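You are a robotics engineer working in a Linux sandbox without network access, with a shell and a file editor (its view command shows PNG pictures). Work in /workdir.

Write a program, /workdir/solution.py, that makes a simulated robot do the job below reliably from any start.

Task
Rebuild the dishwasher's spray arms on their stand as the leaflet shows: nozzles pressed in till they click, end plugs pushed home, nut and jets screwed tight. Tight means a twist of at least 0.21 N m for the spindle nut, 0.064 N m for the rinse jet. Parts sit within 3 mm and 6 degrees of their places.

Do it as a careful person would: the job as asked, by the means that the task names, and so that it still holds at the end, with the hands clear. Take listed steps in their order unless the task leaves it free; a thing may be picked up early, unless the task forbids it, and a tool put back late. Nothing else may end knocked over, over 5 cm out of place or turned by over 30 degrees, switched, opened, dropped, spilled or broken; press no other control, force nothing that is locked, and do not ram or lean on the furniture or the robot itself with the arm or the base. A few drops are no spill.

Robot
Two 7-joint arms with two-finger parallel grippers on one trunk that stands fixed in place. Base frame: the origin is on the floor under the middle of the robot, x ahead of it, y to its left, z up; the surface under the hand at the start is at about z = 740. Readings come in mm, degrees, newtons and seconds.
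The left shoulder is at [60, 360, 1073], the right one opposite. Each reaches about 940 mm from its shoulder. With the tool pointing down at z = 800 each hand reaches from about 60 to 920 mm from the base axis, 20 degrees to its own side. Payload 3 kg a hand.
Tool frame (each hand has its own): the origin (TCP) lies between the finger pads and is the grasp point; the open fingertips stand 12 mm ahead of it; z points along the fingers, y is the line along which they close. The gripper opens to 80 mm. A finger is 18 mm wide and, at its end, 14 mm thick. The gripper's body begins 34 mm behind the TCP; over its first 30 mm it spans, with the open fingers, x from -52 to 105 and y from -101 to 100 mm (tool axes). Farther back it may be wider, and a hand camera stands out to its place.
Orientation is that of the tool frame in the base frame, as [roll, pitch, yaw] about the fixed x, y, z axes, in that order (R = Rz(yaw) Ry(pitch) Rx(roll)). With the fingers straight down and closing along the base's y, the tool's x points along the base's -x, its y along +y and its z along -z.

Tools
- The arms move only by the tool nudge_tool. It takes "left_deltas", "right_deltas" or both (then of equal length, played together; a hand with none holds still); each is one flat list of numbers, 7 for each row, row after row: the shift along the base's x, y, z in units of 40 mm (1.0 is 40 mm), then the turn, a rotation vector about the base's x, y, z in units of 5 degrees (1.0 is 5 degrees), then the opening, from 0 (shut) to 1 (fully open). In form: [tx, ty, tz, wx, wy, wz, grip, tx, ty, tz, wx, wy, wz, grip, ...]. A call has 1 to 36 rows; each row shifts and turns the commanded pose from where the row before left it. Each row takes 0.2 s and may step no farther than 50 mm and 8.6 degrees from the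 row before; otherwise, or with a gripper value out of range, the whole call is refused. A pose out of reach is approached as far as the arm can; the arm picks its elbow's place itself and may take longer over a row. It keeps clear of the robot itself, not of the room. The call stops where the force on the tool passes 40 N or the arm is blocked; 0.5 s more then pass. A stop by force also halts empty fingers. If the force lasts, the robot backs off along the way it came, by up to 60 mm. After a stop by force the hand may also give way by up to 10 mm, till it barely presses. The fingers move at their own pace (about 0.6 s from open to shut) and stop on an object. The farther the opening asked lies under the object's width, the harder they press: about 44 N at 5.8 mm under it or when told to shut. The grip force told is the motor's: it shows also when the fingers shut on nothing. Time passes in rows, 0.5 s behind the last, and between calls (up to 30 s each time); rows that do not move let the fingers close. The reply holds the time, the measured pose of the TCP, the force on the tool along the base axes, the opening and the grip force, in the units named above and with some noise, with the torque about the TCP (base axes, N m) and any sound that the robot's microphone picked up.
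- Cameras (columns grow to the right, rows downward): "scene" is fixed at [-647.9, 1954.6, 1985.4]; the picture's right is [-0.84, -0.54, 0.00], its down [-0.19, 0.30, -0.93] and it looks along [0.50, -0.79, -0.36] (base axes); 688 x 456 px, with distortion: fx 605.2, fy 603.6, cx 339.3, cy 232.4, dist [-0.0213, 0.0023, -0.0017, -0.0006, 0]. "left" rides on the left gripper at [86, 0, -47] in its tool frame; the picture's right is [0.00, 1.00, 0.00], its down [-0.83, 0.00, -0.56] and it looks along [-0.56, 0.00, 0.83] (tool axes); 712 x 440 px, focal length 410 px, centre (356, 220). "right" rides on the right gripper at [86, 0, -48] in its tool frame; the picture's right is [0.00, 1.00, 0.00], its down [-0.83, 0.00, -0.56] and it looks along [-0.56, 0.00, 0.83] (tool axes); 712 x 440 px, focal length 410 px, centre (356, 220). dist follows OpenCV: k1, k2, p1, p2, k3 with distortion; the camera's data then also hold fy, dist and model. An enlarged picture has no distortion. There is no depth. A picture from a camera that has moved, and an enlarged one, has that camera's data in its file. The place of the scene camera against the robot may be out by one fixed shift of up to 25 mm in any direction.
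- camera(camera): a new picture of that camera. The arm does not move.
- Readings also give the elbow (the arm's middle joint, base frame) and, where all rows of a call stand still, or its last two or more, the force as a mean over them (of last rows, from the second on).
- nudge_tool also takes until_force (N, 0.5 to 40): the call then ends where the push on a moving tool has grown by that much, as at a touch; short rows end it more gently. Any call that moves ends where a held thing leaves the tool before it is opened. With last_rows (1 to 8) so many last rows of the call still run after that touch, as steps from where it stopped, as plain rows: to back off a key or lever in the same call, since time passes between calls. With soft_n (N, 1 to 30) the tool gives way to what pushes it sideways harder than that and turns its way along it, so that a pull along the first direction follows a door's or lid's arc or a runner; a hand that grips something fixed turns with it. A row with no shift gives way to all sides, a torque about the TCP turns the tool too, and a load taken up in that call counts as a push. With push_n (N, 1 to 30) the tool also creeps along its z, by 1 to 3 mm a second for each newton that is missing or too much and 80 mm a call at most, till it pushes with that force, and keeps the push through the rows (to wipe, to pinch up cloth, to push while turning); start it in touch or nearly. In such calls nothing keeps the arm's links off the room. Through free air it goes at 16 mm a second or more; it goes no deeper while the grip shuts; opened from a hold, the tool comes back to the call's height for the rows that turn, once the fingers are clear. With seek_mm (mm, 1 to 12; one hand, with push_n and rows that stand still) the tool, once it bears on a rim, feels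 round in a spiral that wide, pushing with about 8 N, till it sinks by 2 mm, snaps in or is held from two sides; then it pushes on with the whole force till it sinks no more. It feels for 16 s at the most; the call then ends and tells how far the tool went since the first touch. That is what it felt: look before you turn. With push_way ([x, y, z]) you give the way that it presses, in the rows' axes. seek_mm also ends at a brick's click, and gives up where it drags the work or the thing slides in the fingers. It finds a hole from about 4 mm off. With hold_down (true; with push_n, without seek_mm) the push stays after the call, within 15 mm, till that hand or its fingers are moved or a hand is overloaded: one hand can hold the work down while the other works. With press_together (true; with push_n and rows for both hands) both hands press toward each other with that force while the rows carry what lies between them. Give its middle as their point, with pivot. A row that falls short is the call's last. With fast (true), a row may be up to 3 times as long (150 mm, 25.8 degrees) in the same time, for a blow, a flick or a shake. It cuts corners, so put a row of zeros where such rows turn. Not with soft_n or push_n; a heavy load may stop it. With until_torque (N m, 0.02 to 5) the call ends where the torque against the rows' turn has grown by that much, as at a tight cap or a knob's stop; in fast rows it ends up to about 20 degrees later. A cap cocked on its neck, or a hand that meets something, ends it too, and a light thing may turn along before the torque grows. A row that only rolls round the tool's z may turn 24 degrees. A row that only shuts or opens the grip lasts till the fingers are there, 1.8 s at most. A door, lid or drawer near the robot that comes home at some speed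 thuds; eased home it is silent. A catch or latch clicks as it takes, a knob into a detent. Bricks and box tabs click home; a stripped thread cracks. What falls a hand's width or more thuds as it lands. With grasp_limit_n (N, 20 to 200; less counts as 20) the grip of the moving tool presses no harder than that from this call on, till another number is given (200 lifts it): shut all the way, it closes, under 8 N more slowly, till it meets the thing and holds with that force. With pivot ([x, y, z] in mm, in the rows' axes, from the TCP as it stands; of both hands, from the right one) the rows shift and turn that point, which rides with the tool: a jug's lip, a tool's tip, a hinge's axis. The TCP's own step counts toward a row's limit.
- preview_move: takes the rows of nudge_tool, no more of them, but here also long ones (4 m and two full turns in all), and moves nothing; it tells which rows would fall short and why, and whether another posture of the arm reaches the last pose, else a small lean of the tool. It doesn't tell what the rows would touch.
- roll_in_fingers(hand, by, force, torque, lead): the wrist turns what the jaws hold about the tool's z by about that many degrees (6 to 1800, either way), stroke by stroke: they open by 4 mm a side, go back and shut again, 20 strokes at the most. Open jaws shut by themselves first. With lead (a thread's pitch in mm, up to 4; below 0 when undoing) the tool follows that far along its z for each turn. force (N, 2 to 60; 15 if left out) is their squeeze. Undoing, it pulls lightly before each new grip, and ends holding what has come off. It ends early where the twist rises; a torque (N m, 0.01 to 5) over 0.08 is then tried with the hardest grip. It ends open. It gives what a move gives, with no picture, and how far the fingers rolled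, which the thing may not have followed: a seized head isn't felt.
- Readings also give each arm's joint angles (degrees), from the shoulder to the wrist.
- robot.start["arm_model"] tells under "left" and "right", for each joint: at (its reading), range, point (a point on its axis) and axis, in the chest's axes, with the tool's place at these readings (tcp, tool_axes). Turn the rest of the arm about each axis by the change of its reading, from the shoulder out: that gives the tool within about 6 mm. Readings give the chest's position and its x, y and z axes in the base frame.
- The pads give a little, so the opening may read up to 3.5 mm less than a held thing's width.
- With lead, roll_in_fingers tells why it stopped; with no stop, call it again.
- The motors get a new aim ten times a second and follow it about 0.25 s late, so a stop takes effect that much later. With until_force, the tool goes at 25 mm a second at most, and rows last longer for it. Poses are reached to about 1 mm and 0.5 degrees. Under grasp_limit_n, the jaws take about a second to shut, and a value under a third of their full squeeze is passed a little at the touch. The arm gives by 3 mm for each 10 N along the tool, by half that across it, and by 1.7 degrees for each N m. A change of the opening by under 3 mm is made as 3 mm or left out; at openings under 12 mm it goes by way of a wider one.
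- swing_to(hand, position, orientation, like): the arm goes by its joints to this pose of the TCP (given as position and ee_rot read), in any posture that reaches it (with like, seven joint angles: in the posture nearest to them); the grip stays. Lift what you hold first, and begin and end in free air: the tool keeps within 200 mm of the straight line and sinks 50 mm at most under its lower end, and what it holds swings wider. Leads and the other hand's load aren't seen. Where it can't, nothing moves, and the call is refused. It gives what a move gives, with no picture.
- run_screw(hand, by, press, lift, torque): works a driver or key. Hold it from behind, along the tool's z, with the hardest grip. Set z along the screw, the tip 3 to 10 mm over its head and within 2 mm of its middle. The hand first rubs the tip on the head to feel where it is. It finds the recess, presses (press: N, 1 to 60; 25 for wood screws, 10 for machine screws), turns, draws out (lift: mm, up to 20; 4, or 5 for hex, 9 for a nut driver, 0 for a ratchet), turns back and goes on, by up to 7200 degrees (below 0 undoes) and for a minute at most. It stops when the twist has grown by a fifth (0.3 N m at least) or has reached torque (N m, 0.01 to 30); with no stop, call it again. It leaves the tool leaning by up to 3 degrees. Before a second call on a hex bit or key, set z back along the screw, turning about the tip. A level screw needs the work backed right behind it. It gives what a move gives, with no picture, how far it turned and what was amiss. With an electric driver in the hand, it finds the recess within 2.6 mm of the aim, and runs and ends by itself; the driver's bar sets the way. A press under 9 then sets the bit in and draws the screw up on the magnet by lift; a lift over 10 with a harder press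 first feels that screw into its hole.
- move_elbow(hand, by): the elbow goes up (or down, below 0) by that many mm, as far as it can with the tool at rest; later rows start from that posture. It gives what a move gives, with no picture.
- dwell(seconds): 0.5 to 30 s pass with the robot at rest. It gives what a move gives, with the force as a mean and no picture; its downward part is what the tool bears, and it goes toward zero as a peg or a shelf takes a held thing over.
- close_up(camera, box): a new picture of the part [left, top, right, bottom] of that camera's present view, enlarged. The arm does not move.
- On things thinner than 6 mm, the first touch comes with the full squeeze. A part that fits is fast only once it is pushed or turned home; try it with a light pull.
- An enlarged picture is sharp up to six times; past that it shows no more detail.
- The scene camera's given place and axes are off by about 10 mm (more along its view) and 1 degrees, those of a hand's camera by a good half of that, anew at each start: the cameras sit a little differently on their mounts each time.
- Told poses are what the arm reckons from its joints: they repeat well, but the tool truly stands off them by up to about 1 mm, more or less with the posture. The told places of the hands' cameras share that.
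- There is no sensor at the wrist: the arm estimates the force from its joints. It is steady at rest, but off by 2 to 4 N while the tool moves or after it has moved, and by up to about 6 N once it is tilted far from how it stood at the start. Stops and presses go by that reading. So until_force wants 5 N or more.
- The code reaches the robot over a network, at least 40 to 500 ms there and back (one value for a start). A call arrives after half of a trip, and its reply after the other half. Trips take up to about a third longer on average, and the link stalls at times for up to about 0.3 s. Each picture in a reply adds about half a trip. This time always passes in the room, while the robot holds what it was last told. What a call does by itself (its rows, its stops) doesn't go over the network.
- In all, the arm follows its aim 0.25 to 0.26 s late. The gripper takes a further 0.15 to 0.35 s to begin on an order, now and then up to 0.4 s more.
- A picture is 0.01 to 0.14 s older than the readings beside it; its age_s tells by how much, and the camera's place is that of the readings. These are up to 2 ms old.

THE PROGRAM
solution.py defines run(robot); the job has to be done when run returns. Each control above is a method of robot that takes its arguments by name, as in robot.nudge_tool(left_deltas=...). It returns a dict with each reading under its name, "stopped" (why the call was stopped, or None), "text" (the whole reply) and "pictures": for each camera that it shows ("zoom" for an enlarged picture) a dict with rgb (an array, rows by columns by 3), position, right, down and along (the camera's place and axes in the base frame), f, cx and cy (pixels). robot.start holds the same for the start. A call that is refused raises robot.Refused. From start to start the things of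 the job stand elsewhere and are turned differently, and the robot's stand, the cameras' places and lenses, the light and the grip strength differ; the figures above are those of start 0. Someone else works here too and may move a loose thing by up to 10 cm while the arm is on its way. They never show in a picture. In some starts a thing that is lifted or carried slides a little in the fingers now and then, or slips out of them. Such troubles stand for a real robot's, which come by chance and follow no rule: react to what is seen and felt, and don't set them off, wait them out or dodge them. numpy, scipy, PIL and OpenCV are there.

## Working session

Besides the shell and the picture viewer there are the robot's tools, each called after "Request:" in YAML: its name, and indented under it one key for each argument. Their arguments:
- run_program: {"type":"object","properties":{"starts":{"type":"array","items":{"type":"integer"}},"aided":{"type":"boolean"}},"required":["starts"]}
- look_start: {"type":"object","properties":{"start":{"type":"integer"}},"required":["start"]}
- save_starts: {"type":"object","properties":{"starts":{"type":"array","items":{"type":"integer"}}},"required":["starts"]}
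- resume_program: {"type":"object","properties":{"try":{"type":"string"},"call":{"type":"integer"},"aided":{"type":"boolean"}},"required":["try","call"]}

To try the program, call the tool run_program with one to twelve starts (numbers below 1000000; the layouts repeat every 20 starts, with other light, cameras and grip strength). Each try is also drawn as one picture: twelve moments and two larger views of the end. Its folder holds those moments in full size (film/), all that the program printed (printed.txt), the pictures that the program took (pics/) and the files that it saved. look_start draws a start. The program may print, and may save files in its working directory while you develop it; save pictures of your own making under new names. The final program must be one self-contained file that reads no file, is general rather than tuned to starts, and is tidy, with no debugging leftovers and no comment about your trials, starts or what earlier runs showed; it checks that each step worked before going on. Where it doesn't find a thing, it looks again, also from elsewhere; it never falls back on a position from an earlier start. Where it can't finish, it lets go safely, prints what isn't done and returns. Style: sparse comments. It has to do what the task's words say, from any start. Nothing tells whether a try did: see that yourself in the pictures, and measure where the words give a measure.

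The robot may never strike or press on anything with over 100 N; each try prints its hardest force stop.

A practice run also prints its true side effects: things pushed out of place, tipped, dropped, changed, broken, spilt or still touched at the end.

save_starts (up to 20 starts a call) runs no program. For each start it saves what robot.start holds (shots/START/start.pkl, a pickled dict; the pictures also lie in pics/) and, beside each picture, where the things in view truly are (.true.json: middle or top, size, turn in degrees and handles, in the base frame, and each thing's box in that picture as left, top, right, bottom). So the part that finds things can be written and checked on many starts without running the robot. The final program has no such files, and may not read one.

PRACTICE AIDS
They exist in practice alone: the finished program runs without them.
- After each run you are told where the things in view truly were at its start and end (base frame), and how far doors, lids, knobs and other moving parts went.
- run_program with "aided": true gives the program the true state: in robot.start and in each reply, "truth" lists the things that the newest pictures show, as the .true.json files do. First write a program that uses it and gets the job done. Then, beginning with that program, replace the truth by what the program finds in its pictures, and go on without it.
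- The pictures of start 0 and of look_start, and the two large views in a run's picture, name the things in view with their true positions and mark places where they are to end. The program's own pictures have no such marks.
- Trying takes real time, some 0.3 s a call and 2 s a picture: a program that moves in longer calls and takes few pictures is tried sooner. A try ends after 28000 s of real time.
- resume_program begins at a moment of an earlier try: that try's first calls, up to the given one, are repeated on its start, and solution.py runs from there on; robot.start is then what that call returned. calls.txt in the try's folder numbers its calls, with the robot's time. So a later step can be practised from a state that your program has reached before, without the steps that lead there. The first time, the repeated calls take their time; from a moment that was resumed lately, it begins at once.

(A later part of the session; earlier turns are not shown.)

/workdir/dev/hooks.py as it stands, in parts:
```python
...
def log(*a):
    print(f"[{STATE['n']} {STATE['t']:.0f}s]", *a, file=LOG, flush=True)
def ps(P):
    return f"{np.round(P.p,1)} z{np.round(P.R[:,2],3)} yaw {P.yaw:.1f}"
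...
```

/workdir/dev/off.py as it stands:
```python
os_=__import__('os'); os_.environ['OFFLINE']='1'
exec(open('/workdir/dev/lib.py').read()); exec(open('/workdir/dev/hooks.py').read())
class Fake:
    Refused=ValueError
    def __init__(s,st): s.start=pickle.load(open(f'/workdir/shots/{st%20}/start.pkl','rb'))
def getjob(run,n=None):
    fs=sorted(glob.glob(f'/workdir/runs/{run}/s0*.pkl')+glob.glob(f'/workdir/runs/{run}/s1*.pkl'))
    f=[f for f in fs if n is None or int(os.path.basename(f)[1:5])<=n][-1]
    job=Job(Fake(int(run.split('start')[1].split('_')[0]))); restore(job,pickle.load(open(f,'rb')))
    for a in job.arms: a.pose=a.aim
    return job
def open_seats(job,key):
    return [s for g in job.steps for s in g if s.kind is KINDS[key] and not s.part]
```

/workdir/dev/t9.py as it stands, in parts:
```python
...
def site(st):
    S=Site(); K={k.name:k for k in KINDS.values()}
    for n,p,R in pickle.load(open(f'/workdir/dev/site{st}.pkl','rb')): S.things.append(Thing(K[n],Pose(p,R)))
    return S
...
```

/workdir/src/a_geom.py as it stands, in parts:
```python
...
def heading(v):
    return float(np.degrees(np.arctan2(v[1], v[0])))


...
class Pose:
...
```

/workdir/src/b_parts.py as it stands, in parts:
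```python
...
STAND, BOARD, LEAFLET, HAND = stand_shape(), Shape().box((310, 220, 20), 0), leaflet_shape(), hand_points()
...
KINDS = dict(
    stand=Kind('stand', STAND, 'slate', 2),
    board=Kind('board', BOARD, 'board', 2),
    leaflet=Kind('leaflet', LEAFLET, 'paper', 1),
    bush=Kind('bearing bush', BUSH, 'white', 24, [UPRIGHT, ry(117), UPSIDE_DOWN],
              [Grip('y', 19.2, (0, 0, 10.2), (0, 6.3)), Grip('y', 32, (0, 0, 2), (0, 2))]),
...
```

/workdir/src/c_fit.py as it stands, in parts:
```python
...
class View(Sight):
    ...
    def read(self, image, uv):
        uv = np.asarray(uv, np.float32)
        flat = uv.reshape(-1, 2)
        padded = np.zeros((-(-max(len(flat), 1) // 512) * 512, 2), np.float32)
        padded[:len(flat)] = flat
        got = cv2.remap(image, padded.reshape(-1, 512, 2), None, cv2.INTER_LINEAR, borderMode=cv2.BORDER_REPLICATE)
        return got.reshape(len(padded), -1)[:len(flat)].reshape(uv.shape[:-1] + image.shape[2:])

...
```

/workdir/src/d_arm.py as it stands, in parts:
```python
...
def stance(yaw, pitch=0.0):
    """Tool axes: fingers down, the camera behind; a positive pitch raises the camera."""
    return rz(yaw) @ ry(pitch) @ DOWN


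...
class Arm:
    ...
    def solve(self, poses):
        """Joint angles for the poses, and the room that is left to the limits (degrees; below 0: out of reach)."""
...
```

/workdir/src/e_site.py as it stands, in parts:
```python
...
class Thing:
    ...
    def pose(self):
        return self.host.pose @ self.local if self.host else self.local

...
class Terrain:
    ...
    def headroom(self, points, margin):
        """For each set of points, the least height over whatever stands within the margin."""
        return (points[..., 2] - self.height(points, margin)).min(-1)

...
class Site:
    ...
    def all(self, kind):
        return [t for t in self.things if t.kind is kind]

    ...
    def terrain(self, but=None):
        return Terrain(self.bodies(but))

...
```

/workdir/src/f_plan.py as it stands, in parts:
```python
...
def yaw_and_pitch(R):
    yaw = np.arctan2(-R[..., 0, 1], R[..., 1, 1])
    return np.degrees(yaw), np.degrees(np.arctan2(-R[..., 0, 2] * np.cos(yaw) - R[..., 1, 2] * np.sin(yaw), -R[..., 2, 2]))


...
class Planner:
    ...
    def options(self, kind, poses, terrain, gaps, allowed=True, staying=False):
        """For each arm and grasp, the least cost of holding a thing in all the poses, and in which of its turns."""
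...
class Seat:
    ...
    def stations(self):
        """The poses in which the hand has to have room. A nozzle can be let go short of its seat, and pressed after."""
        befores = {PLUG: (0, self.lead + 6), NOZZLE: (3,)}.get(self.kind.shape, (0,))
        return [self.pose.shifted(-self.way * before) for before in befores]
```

```bash
cd /workdir; dev/lg 025_start7 437 | grep -a "plan\|laid\|TROUBLE\|Trouble\|inspect" | cut -c1-200 | head -16; echo;  dev/lg 025_start7 140 | grep -av "hyp" | cut -c1-250 | head -12; grep -a "^\[14[6-9]" runs/025_start7/log.txt | grep nudge | cut -c1-250; echo; grep -a "^\[29[2-9]\|^\[300" runs/025_start10/log.txt | grep -v sight| cut -c1-250
```

```text
[437 829s] inspect 437 red nozzle [ 0.04 -0.26 -0.5   0.05  0.13 -0.  ] -0.5 0.71 0.8
[437 829s] plan end plug left 5.2 RELAY [722.73 260.93 759.99] [-89. -15.] [525.   235.   767.94] [-60.  45.] [-2.52  0.   16.42] 36 7.0
[452 866s] laid [ 0.31 -0.63 -0.58 -0.07  0.12  0.04] [-3.9 -1.9 -1.5]
[455 870s] plan end plug left 0.8 final [525.   235.   769.15] [-60.   7.] [427.6  -58.59 783.53] [-13.   8.] [6.45 0.   2.81] 36 7.0
[460 875s] plan end plug left 0.8 final [532.38 223.03 772.41] [-60.  13.] [427.6  -58.59 783.53] [-13.   0.] [-3.25  0.    2.  ] 36 7.0
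[489 912s] inspect 489 end plug [-0.19 -0.2  -0.37 -0.17 -0.08 -0.13] 0.1 0.58 0.82
[489 912s] plan end plug left 32.5 RELAY [654.58 260.33 759.87] [-0. -0.] [655.  65. 740.] [-0. -0.] [-0.   -0.   15.45] 18 7.0
[505 942s] laid [ 0.47  0.31 -0.47  0.1  -0.2   0.  ] [-2.3 -0.3 -0.1]
[508 946s] plan end plug left 32.4 RELAY [655.  65. 740.] [-0. -0.] [655.  65. 740.] [-0. -0.] [-0.   -0.   14.15] 18 7.0
[522 965s] laid [ 0.85 -0.71  0.05  0.    0.1   0.  ] [-1.4 -0.6  0.3]
[525 969s] plan end plug left 32.4 RELAY [655.  65. 740.] [-0. -0.] [655.  65. 740.] [-0. -0.] [-0.   -0.   14.15] 18 7.0
[544 994s] laid [ 0.28 -0.68 -0.03 -0.    0.    0.1 ] [-1.8  0.5 -1.8]
[547 998s] plan end plug left 32.4 RELAY [655.  65. 740.] [-0. -0.] [655.  65. 740.] [-0. -0.] [-0.   -0.   14.15] 18 7.0
[563 1018s] laid [ 0.49 -0.21 -0.12 -0.    0.    0.1 ] [-1.6 -0.6 -1.1]
[566 1022s] plan end plug left 32.4 RELAY [655.  65. 740.] [-0.  0.] [655.  65. 740.] [-0.  0.] [-0.   -0.   14.15] 18 7.0
[580 1040s] laid [ 0.66 -0.66  0.11 -0.   -0.3  -0.2 ] [-1.6  0.3  0.7]

[144 301s] grip blue nozzle 15.4 17.0 [-0.54 -0.15  0.23 -0.13 -0.19  0.01]
[145 301s] load 145 blue nozzle [ 0.09 -0.17  0.26 -0.    0.   -0.  ] 0.7 15.4
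[148 312s] TROUBLE the left arm did not get through (out of reach)
[150 315s]   . swing_to {'hand': 'right', 'position': [480.0, -380.0, 1050.0], 'orientation': [180, 0, 180], 'like': [-7.900241189553377, -20.69168281867381, 4.965594784175, 143.7074420648601, 2.0962222399716386, 56.98188466818066, -4.40860995327202]
[156 330s]   . nudge_tool {'left_deltas': 15, 'until_force': 5} [407.1, 251.7, 755.0] [-179.8, -45.0, 29.9] F[1.0, -1.4, -1.0] T[0.01, 0.19, 0.14] w15.4 g35.8 q[119, -72, -116, 162, -142, 96, -43] stopped in row 11 (left hand): the force on the tool 
[156 330s] laid [-0.94 -0.75 -0.47  0.12  0.07 -0.04] [ 1.  -1.4 -1. ]
[161 346s]   . swing_to {'hand': 'left', 'position': [480.0, 380.0, 1050.0], 'orientation': [180, 0, 180], 'like': [-6.433431084194231, -20.712469623836185, 3.534902107233273, 143.80405185486794, 1.4901153587876967, 56.877551177698194, -3.95637458196
[161 346s] plan blue nozzle left 11.9 RELAY [597.38 169.88 748.5 ] [-85.   7.] [600.   75.  748.5] [-75.   7.] [7.09 1.46 3.64] 21.0 7.0
[162 346s]   . preview_move {'left_deltas': 23} every row is in reach
[163 346s]   . preview_move {'left_deltas': 17} every row is in reach
[165 358s] sight 165 board [ 1.33 -0.56 -0.    0.    0.   -0.01] 0.83
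[165 358s] sight 165 blue nozzle [-0.42 -0.2  -0.01  0.    0.    0.  ] 0.77
[146 302s]   . nudge_tool {'left_deltas': 3} [407.4, 252.4, 767.8] [179.8, -45.1, 30.3] F[-0.5, -0.1, -0.7] T[0.05, 0.18, 0.11] w15.4 g35.3 q[8, 19, 18, 156, -117, 47, -11] head pan, tilt: [-1.7, 47.9]
[147 311s]   . nudge_tool {'left_deltas': 36} [455.7, 123.3, 896.6] [-177.2, 3.5, -111.7] F[-0.1, 0.2, -0.4] T[-0.11, -0.03, 0.08] w15.4 g35.0 q[124, -88, -86, 139, -90, 93, -208] left hand out of reach, approached as far as the arm can: row 29 (row 
[148 312s]   . nudge_tool {'left_deltas': 21} [455.5, 123.3, 897.1] [-177.2, 3.4, -111.6] F[-0.2, 0.1, -0.3] T[-0.11, -0.04, 0.08] w15.4 g35.1 q[124, -88, -86, 139, -89, 93, -208] left hand out of reach, approached as far as the arm can: row 1 (row 1
[149 313s]   . nudge_tool {'right_deltas': 2} [400.0, -479.6, 1052.3] [180.0, 0.0, 180.0] F[1.3, 2.0, -0.4] T[-0.22, 0.18, 0.08] w53.2 g0.0 q[30, -46, -45, 151, -33, 69, 8] head pan, tilt: [-1.7, 47.9]

[292 662s]   . nudge_tool {'left_deltas': 3} [502.2, 283.6, 767.8] [179.6, -37.6, 13.2] F[1.4, -1.4, 0.0] T[0.25, 0.02, -0.2] w15.4 g35.6 q[35, 26, -22, 139, -151, 18, 1] head pan, tilt: [14.7, 50.3]
[293 668s]   . nudge_tool {'left_deltas': 36} [526.3, 253.5, 855.9] [-171.1, 3.2, -96.8] F[-0.3, -1.6, 1.1] T[0.18, -0.06, 0.17] w15.4 g35.0 q[35, 31, -26, 112, -163, -33, -97] left hand out of reach, approached as far as the arm can: row 22 (row 22:
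[294 672s]   . nudge_tool {'left_deltas': 17} [546.7, 229.2, 882.0] [-120.7, 8.6, -165.5] F[-2.7, 1.4, -0.7] T[-0.24, 0.07, 0.24] w15.4 g34.5 q[-62, 65, 61, 115, -162, -24, -210] left hand out of reach, approached as far as the arm can: row 15 (row 1
[294 672s] TROUBLE the left arm did not get through (out of reach)
[295 673s]   . nudge_tool {'right_deltas': 2} [400.6, -479.6, 1052.8] [179.8, -0.2, -179.8] F[1.6, 0.8, 1.1] T[-0.11, 0.2, -0.15] w27.2 g0.1 q[-30, -33, 10, 153, 6, 60, -25] head pan, tilt: [14.7, 50.3]
[296 674s]   . nudge_tool {'left_deltas': 2} [546.6, 229.2, 882.2] [-120.8, 8.6, -165.5] F[-2.5, 1.7, -0.4] T[-0.21, 0.09, 0.21] w15.4 g35.2 q[-62, 65, 61, 115, -162, -24, -210] head pan, tilt: [14.7, 50.3]
[297 678s]   . nudge_tool {'left_deltas': 36} [524.6, 246.1, 866.2] [-168.6, -14.4, -108.4] F[-1.7, 0.5, 0.9] T[0.03, -0.05, 0.17] w15.4 g35.2 q[-10, 29, 16, 112, -164, -33, -117] left hand out of reach, approached as far as the arm can: row 13 (row 
[298 680s]   . nudge_tool {'left_deltas': 5} [524.3, 246.1, 814.6] [-168.6, -14.4, -108.2] F[-0.7, 0.9, 2.9] T[0.0, 0.02, 0.14] w15.4 g35.0 q[-6, 34, 9, 113, -155, -28, -127] head pan, tilt: [14.7, 50.3]
[298 680s] Traceback (most recent call last):
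[299 681s]   . nudge_tool {'left_deltas': 2} [524.2, 246.1, 814.6] [-168.6, -14.4, -108.2] F[-0.8, 1.1, 2.8] T[-0.02, 0.01, 0.14] w15.4 g35.8 q[-6, 34, 9, 113, -155, -28, -127] head pan, tilt: [14.7, 50.3]
[300 684s]   . nudge_tool {'left_deltas': 24} [505.0, 261.1, 800.9] [-179.8, -2.9, -55.1] F[-0.4, -0.1, 1.0] T[0.0, -0.03, 0.06] w15.4 g35.2 q[19, 36, -12, 111, -164, -33, -59] left hand out of reach, approached as far as the arm can: row 10 (row 10:
[300 684s] UNDONE ['blue nozzle', 'blue nozzle', 'blue nozzle', 'red nozzle', 'red nozzle', 'end plug', 'end plug', 'square coupling', 'rinse arm', 'thrust ring', 'spindle nut', 'rinse jet', 'rinse jet']
```

```bash
cd /workdir; cat > /tmp/d1.py <<'E'
exec(open('/workdir/dev/off.py').read())
for run,n in (('025_start7',490),('025_start6',330)):
    job=getjob(run,n); P=job.planner
    print([ (t.name,ps(t.pose)) for t in job.site.things if t.shape in (LEAFLET,STAND,BOARD)])
    print(job.arms[0].limits.tolist())
    thing=[t for t in job.site.all(KINDS['plug']) if not t.host][0]
    ter=job.site.terrain(but=thing)
    for seat in open_seats(job,'plug'):
        print('seat',seat.pose.p,seat.way)
        o=P.options(thing.kind,seat.stations(),ter,[0,3])
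        print({a.side:(np.isfinite(c).sum(),c.min()) for a,(c,_) in o.items()})
        for arm in job.arms:
            for flip in (0,180):
                yaw=heading(seat.way)+flip
                row=[]
                for pitch in (-30,-15,0,15,30,45):
                    R=stance(yaw,pitch); 
                    for st in seat.stations()[1:]:
                        tool=Pose(st.p+seat.way*7-R[:,2]*5,R)
                        q,room=arm.solve([tool]); row.append((pitch,round(room[0]),round(float(ter.headroom(tool(HAND),3)))))
                print(arm.side,round(yaw),row)
E
python3 /tmp/d1.py
```

```text
[('stand', '[576.3 -92.7 740. ] z[0. 0. 1.] yaw 167.2'), ('leaflet', '[589.6 744.3 740. ] z[0. 0. 1.] yaw 90.0'), ('board', '[594.9 299.7 740.2] z[0. 0. 1.] yaw 0.1'), ('board', '[ 614.8 -310.3  740.1] z[0. 0. 1.] yaw 2.5')]
[[-164.0, 164.0], [-99.0, 99.0], [-164.0, 164.0], [6.0, 174.0], [-164.0, 164.0], [-33.0, 179.0], [-209.0, 119.0]]
seat [ 737.41 -130.77  783.37] [-0.97  0.23  0.  ]
{'right': (np.int64(262), np.float64(0.04941365805527475)), 'left': (np.int64(22), np.float64(1.3767613851249305))}
right 167 [(-30, -99, 40), (-15, 26, 50), (0, 45, 27), (15, 25, 12), (30, 7, -3), (45, -8, -19)]
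right 347 [(-30, 8, -23), (-15, 25, 4), (0, 45, 29), (15, 25, 47), (30, -99, 48), (45, -99, 38)]
left 167 [(-30, -99, 40), (-15, -99, 50), (0, -99, 27), (15, -99, 12), (30, 23, -3), (45, 4, -19)]
left 347 [(-30, 23, -23), (-15, -99, 4), (0, -99, 29), (15, -99, 47), (30, -99, 48), (45, -99, 38)]
[('stand', '[594.4 -26.3 738.6] z[0. 0. 1.] yaw 8.7'), ('leaflet', '[904.  148.3 740. ] z[0. 0. 1.] yaw -6.7'), ('board', '[572.6 374.7 739.9] z[0. 0. 1.] yaw 177.2'), ('board', '[ 580.4 -308.8  740. ] z[0. 0. 1.] yaw 5.8')]
[[-164.0, 164.0], [-99.0, 99.0], [-164.0, 164.0], [6.0, 174.0], [-164.0, 164.0], [-33.0, 179.0], [-209.0, 119.0]]
seat [439.44 -49.38 781.92] [ 0.99  0.15 -0.  ]
{'right': (np.int64(254), np.float64(0.11993188601021004)), 'left': (np.int64(292), np.float64(0.11909682297795553))}
right 8 [(-30, -9, 39), (-15, -1, 50), (0, 16, 27), (15, 35, 12), (30, 54, -3), (45, 60, -18)]
right 188 [(-30, 46, -23), (-15, 35, 4), (0, 16, 29), (15, -1, 47), (30, 13, 59), (45, 32, 41)]
left 8 [(-30, -9, 39), (-15, 17, 50), (0, 23, 27), (15, 37, 12), (30, 54, -3), (45, 55, -18)]
left 188 [(-30, 54, -23), (-15, 37, 4), (0, 23, 29), (15, 17, 47), (30, 25, 59), (45, 43, 41)]
seat [754.04  -3.05 781.35] [-0.99 -0.15  0.  ]
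{'right': (np.int64(20), np.float64(0.2548656146332915)), 'left': (np.int64(20), np.float64(0.2337283592272832))}
right -172 [(-30, -99, -224), (-15, -99, -192), (0, 12, -146), (15, 33, -67), (30, 11, -3), (45, -9, -19)]
right 8 [(-30, 11, -24), (-15, 33, 4), (0, 11, -12), (15, -99, -79), (30, -99, -145), (45, -99, -180)]
left -172 [(-30, -99, -224), (-15, -99, -192), (0, 10, -146), (15, 34, -67), (30, 22, -3), (45, 16, -19)]
left 8 [(-30, 22, -24), (-15, 35, 4), (0, 11, -12), (15, -99, -79), (30, -99, -145), (45, -99, -180)]
```

```bash
cd /workdir; cat > /tmp/d2.py <<'E'
exec(open('/workdir/dev/off.py').read())
rows=[]
for s in (0,1,2,3,4,5,6,7,8,10):
    run=f'025_start{s}'; job=getjob(run)
    L=[]
    for l in open(f'/workdir/runs/{run}/log.txt',errors='ignore'):
        m=re.match(r"\[(\d+) \d+s\]\s+\. nudge_tool \{'(\w+)_deltas.*?\} (\[.*?\]) (\[.*?\]) F.* q(\[.*?\])",l)
        if m: L.append((int(m[1]),m[2],eval(m[3]),eval(m[4]),eval(m[5]),'out of reach' in l))
    for arm in job.arms:
        M=[x for x in L if x[1]==arm.side]
        P=[Pose(x[2],Rotation.from_euler('xyz',x[3],degrees=True).as_matrix()) for x in M]
        q,room=arm.solve(P); last=None
        for x,p,qq,r in zip(M,P,q,room):
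            if abs(x[4][4])>75 or x[4][5]<22 or abs(qq[4])>70 or qq[5]<22 or x[5]:
                key=tuple(np.round(yaw_and_pitch(p.R),-1))
                if key!=last: print(s,x[0],arm.side,np.round(p.p),np.round(yaw_and_pitch(p.R)),'real',x[4],'mine',np.round(qq).astype(int).tolist(),round(r),'OUT'*x[5])
                last=key
E
python3 /tmp/d2.py | sed 's/\. / /g; s/\.\]/]/g; s/  */ /g'
```

```text
0 13 right [ 446 -140 919] [ 30 -15] real [20, -6, 10, 157, 3, 13, -2] mine [24, -6, 6, 157, 2, 13, -1] 11 
0 31 left [464 -13 917] [-43 -15] real [26, 10, 16, 138, -8, 18, 5] mine [38, 9, 5, 138, -2, 18, 2] 16 
1 13 right [ 488 -106 918] [ 31 -15] real [19, 2, 12, 148, -1, 15, 1] mine [21, 2, 9, 148, -1, 15, 1] 13 
1 56 right [551 -55 896] [156 38] real [25, 18, 11, 127, -72, 37, -61] mine [25, 18, 12, 127, -72, 37, -61] 35 
1 137 right [356 4 801] [-150 45] real [-18, 42, 62, 148, -142, 51, -50] mine [14, 23, 35, 145, -143, 36, -29] 21 
1 195 right [429 142 799] [-174 30] real [39, 36, 16, 114, -78, 30, -66] mine [61, 35, -8, 116, -64, 19, -72] 17 
1 31 left [497 21 919] [-38 -15] real [26, 10, 11, 137, -5, 19, 4] mine [33, 10, 5, 137, -2, 19, 1] 17 
1 203 left [428 140 803] [-171 38] real [43, 15, -10, 147, -116, 25, -24] mine [29, 15, 4, 148, -116, 28, -26] 26 
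2 13 right [ 580 -133 919] [ 24 -15] real [13, 12, 10, 134, -5, 20, 3] mine [19, 12, 5, 134, -2, 20, 2] 18 
3 13 right [409 1 918] [ 46 -15] real [43, 3, 3, 147, -1, 16, 1] mine [39, 3, 6, 147, -2, 16, 2] 14 
3 31 left [391 136 918] [-34 -15] real [25, -12, 11, 165, 8, 12, -5] mine [33, -12, 1, 165, 0, 12, 0] 9 
3 135 left [464 164 897] [-53 -45] real [-6, 0, 32, 151, 122, 23, -144] mine [45, 0, -19, 151, 122, 23, -144] 21 
3 266 left [367 342 804] [8 7] real [59, 5, -51, 167, 20, 18, -4] mine [3, 3, 1, 167, 5, 17, 7] 7 
3 408 left [642 147 804] [123 52] real [-47, 79, 74, 118, 66, -21, 33] mine [-6, 37, 24, 117, 111, 24, 26] 22 
3 425 left [489 218 885] [-68 -38] real [-76, 36, 80, 158, 5, 0, -75] mine [23, 3, -7, 149, 85, 30, -130] 25 
4 13 right [545 -17 918] [ 36 -15] real [24, 15, 11, 129, -7, 21, 5] mine [31, 15, 4, 129, -2, 21, 1] 19 
4 31 left [534 101 918] [-29 -15] real [14, 8, 14, 140, -6, 18, 4] mine [24, 8, 5, 140, -2, 18, 1] 16 
4 233 left [480 147 799] [-131 37] real [18, 23, 17, 136, -74, 45, -33] mine [25, 22, 9, 137, -72, 43, -33] 37 
5 13 right [ 582 -135 918] [ 23 -15] real [14, 12, 9, 134, -5, 20, 4] mine [19, 12, 4, 134, -3, 20, 2] 18 
6 13 right [503 -87 918] [ 31 -15] real [24, 5, 8, 143, -3, 16, 2] mine [25, 5, 6, 143, -2, 16, 2] 14 
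6 31 left [506 36 918] [-36 -15] real [22, 10, 13, 137, -6, 18, 4] mine [27, 10, 9, 137, -4, 18, 3] 16 
6 108 left [459 385 775] [0 7] real [8, 18, -9, 150, 8, 20, -9] mine [-13, 18, 8, 150, -9, 20, 3] 18 
7 13 right [ 483 -144 917] [ 27 -15] real [16, -1, 11, 152, 0, 14, 0] mine [22, -1, 5, 152, 0, 14, 0] 12 
7 31 left [492 -18 917] [-41 -15] real [24, 13, 16, 133, -9, 20, 7] mine [38, 13, 3, 133, -2, 20, 1] 18 
7 115 left [400 306 799] [-167 38] real [3, 8, 7, 160, -147, 28, -12] mine [-4, 8, 14, 161, -147, 28, -13] 13 
7 132 left [390 241 801] [-149 45] real [9, 10, 21, 160, -109, 44, -15] mine [23, 10, 8, 160, -109, 42, -14] 14 
7 138 left [408 252 780] [-150 44] real [7, 16, 18, 157, -115, 45, -13] mine [24, 15, 3, 156, -115, 41, -11] 18 
7 140 left [408 252 755] [-150 45] real [8, 22, 18, 155, -119, 48, -9] mine [28, 21, 0, 154, -117, 43, -6] 20 
7 142 left [408 252 756] [-150 45] real [8, 22, 18, 155, -118, 48, -10] mine [28, 21, 0, 154, -117, 42, -7] 20 
7 143 left [408 252 756] [-150 45] real [8, 22, 18, 155, -119, 48, -9] mine [28, 21, 0, 154, -118, 43, -6] 20 
7 147 left [456 123 897] [68 -4] real [124, -88, -86, 139, -90, 93, -208] mine [28, 2, 3, 146, -8, 29, 107] 12 OUT
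7 154 left [388 242 786] [-150 45] real [117, -72, -110, 166, -137, 100, -44] mine [25, 13, 6, 159, -112, 43, -11] 15 
7 216 left [503 -70 826] [-103 -45] real [-6, 44, 47, 120, 43, 18, -115] mine [14, 35, 26, 117, 66, 30, -128] 28 
7 307 left [385 242 801] [-150 53] real [17, 12, 18, 162, -110, 53, -10] mine [25, 12, 11, 161, -109, 52, -9] 13 
7 327 left [527 -85 827] [ 2 -37] real [62, 35, -19, 114, -68, 19, 114] mine [69, 36, -26, 115, -62, 15, 111] 8 
8 31 left [519 118 918] [-28 -15] real [18, 5, 9, 144, -3, 16, 2] mine [22, 5, 6, 143, -2, 17, 1] 15 
8 111 left [458 375 814] [-27 -30] real [2, 11, -1, 150, 125, 15, -148] mine [23, 11, -21, 151, 123, 18, -144] 16 
8 221 left [462 370 779] [-30 7] real [-5, 17, 2, 150, -13, 20, -20] mine [-6, 17, 4, 150, -14, 20, -19] 18 
10 13 right [473 37 918] [ 44 -15] real [31, 13, 12, 133, -7, 20, 5] mine [39, 12, 4, 133, -3, 20, 2] 18 
10 118 right [413 266 801] [-166 45] real [68, 46, -5, 96, -79, 30, -60] mine [84, 49, -25, 98, -63, 20, -65] 18 
10 130 right [413 269 801] [-166 45] real [68, 47, -5, 95, -79, 31, -60] mine [84, 50, -25, 97, -62, 21, -65] 19 
10 194 right [414 267 800] [-166 45] real [65, 46, -2, 96, -81, 32, -59] mine [84, 50, -25, 97, -62, 20, -65] 18 
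10 206 right [413 269 800] [-166 45] real [66, 47, -2, 95, -81, 32, -59] mine [84, 50, -25, 97, -62, 20, -65] 18 
10 31 left [457 147 919] [-28 -15] real [19, -5, 10, 156, 3, 13, -2] mine [29, -5, -1, 156, 0, 13, 0] 11 
10 280 left [484 280 801] [-167 38] real [41, 19, -28, 144, -145, 17, -6] mine [-105, -45, 126, 161, -10, -38, -118] -40 
10 293 left [526 254 856] [83 -3] real [35, 31, -26, 112, -163, -33, -97] mine [12, 10, 0, 147, -15, 15, 109] 10 OUT
10 294 left [547 229 882] [ 0 -29] real [-62, 65, 61, 115, -162, -24, -210] mine [45, 19, -44, 141, 100, 65, -68] 33 OUT
10 297 left [525 246 866] [74 15] real [-10, 29, 16, 112, -164, -33, -117] mine [23, 9, -8, 145, 47, 22, 45] 20 OUT
10 300 left [505 261 801] [125 3] real [19, 36, -12, 111, -164, -33, -59] mine [13, 17, 0, 146, 8, 14, 131] -12 OUT
```

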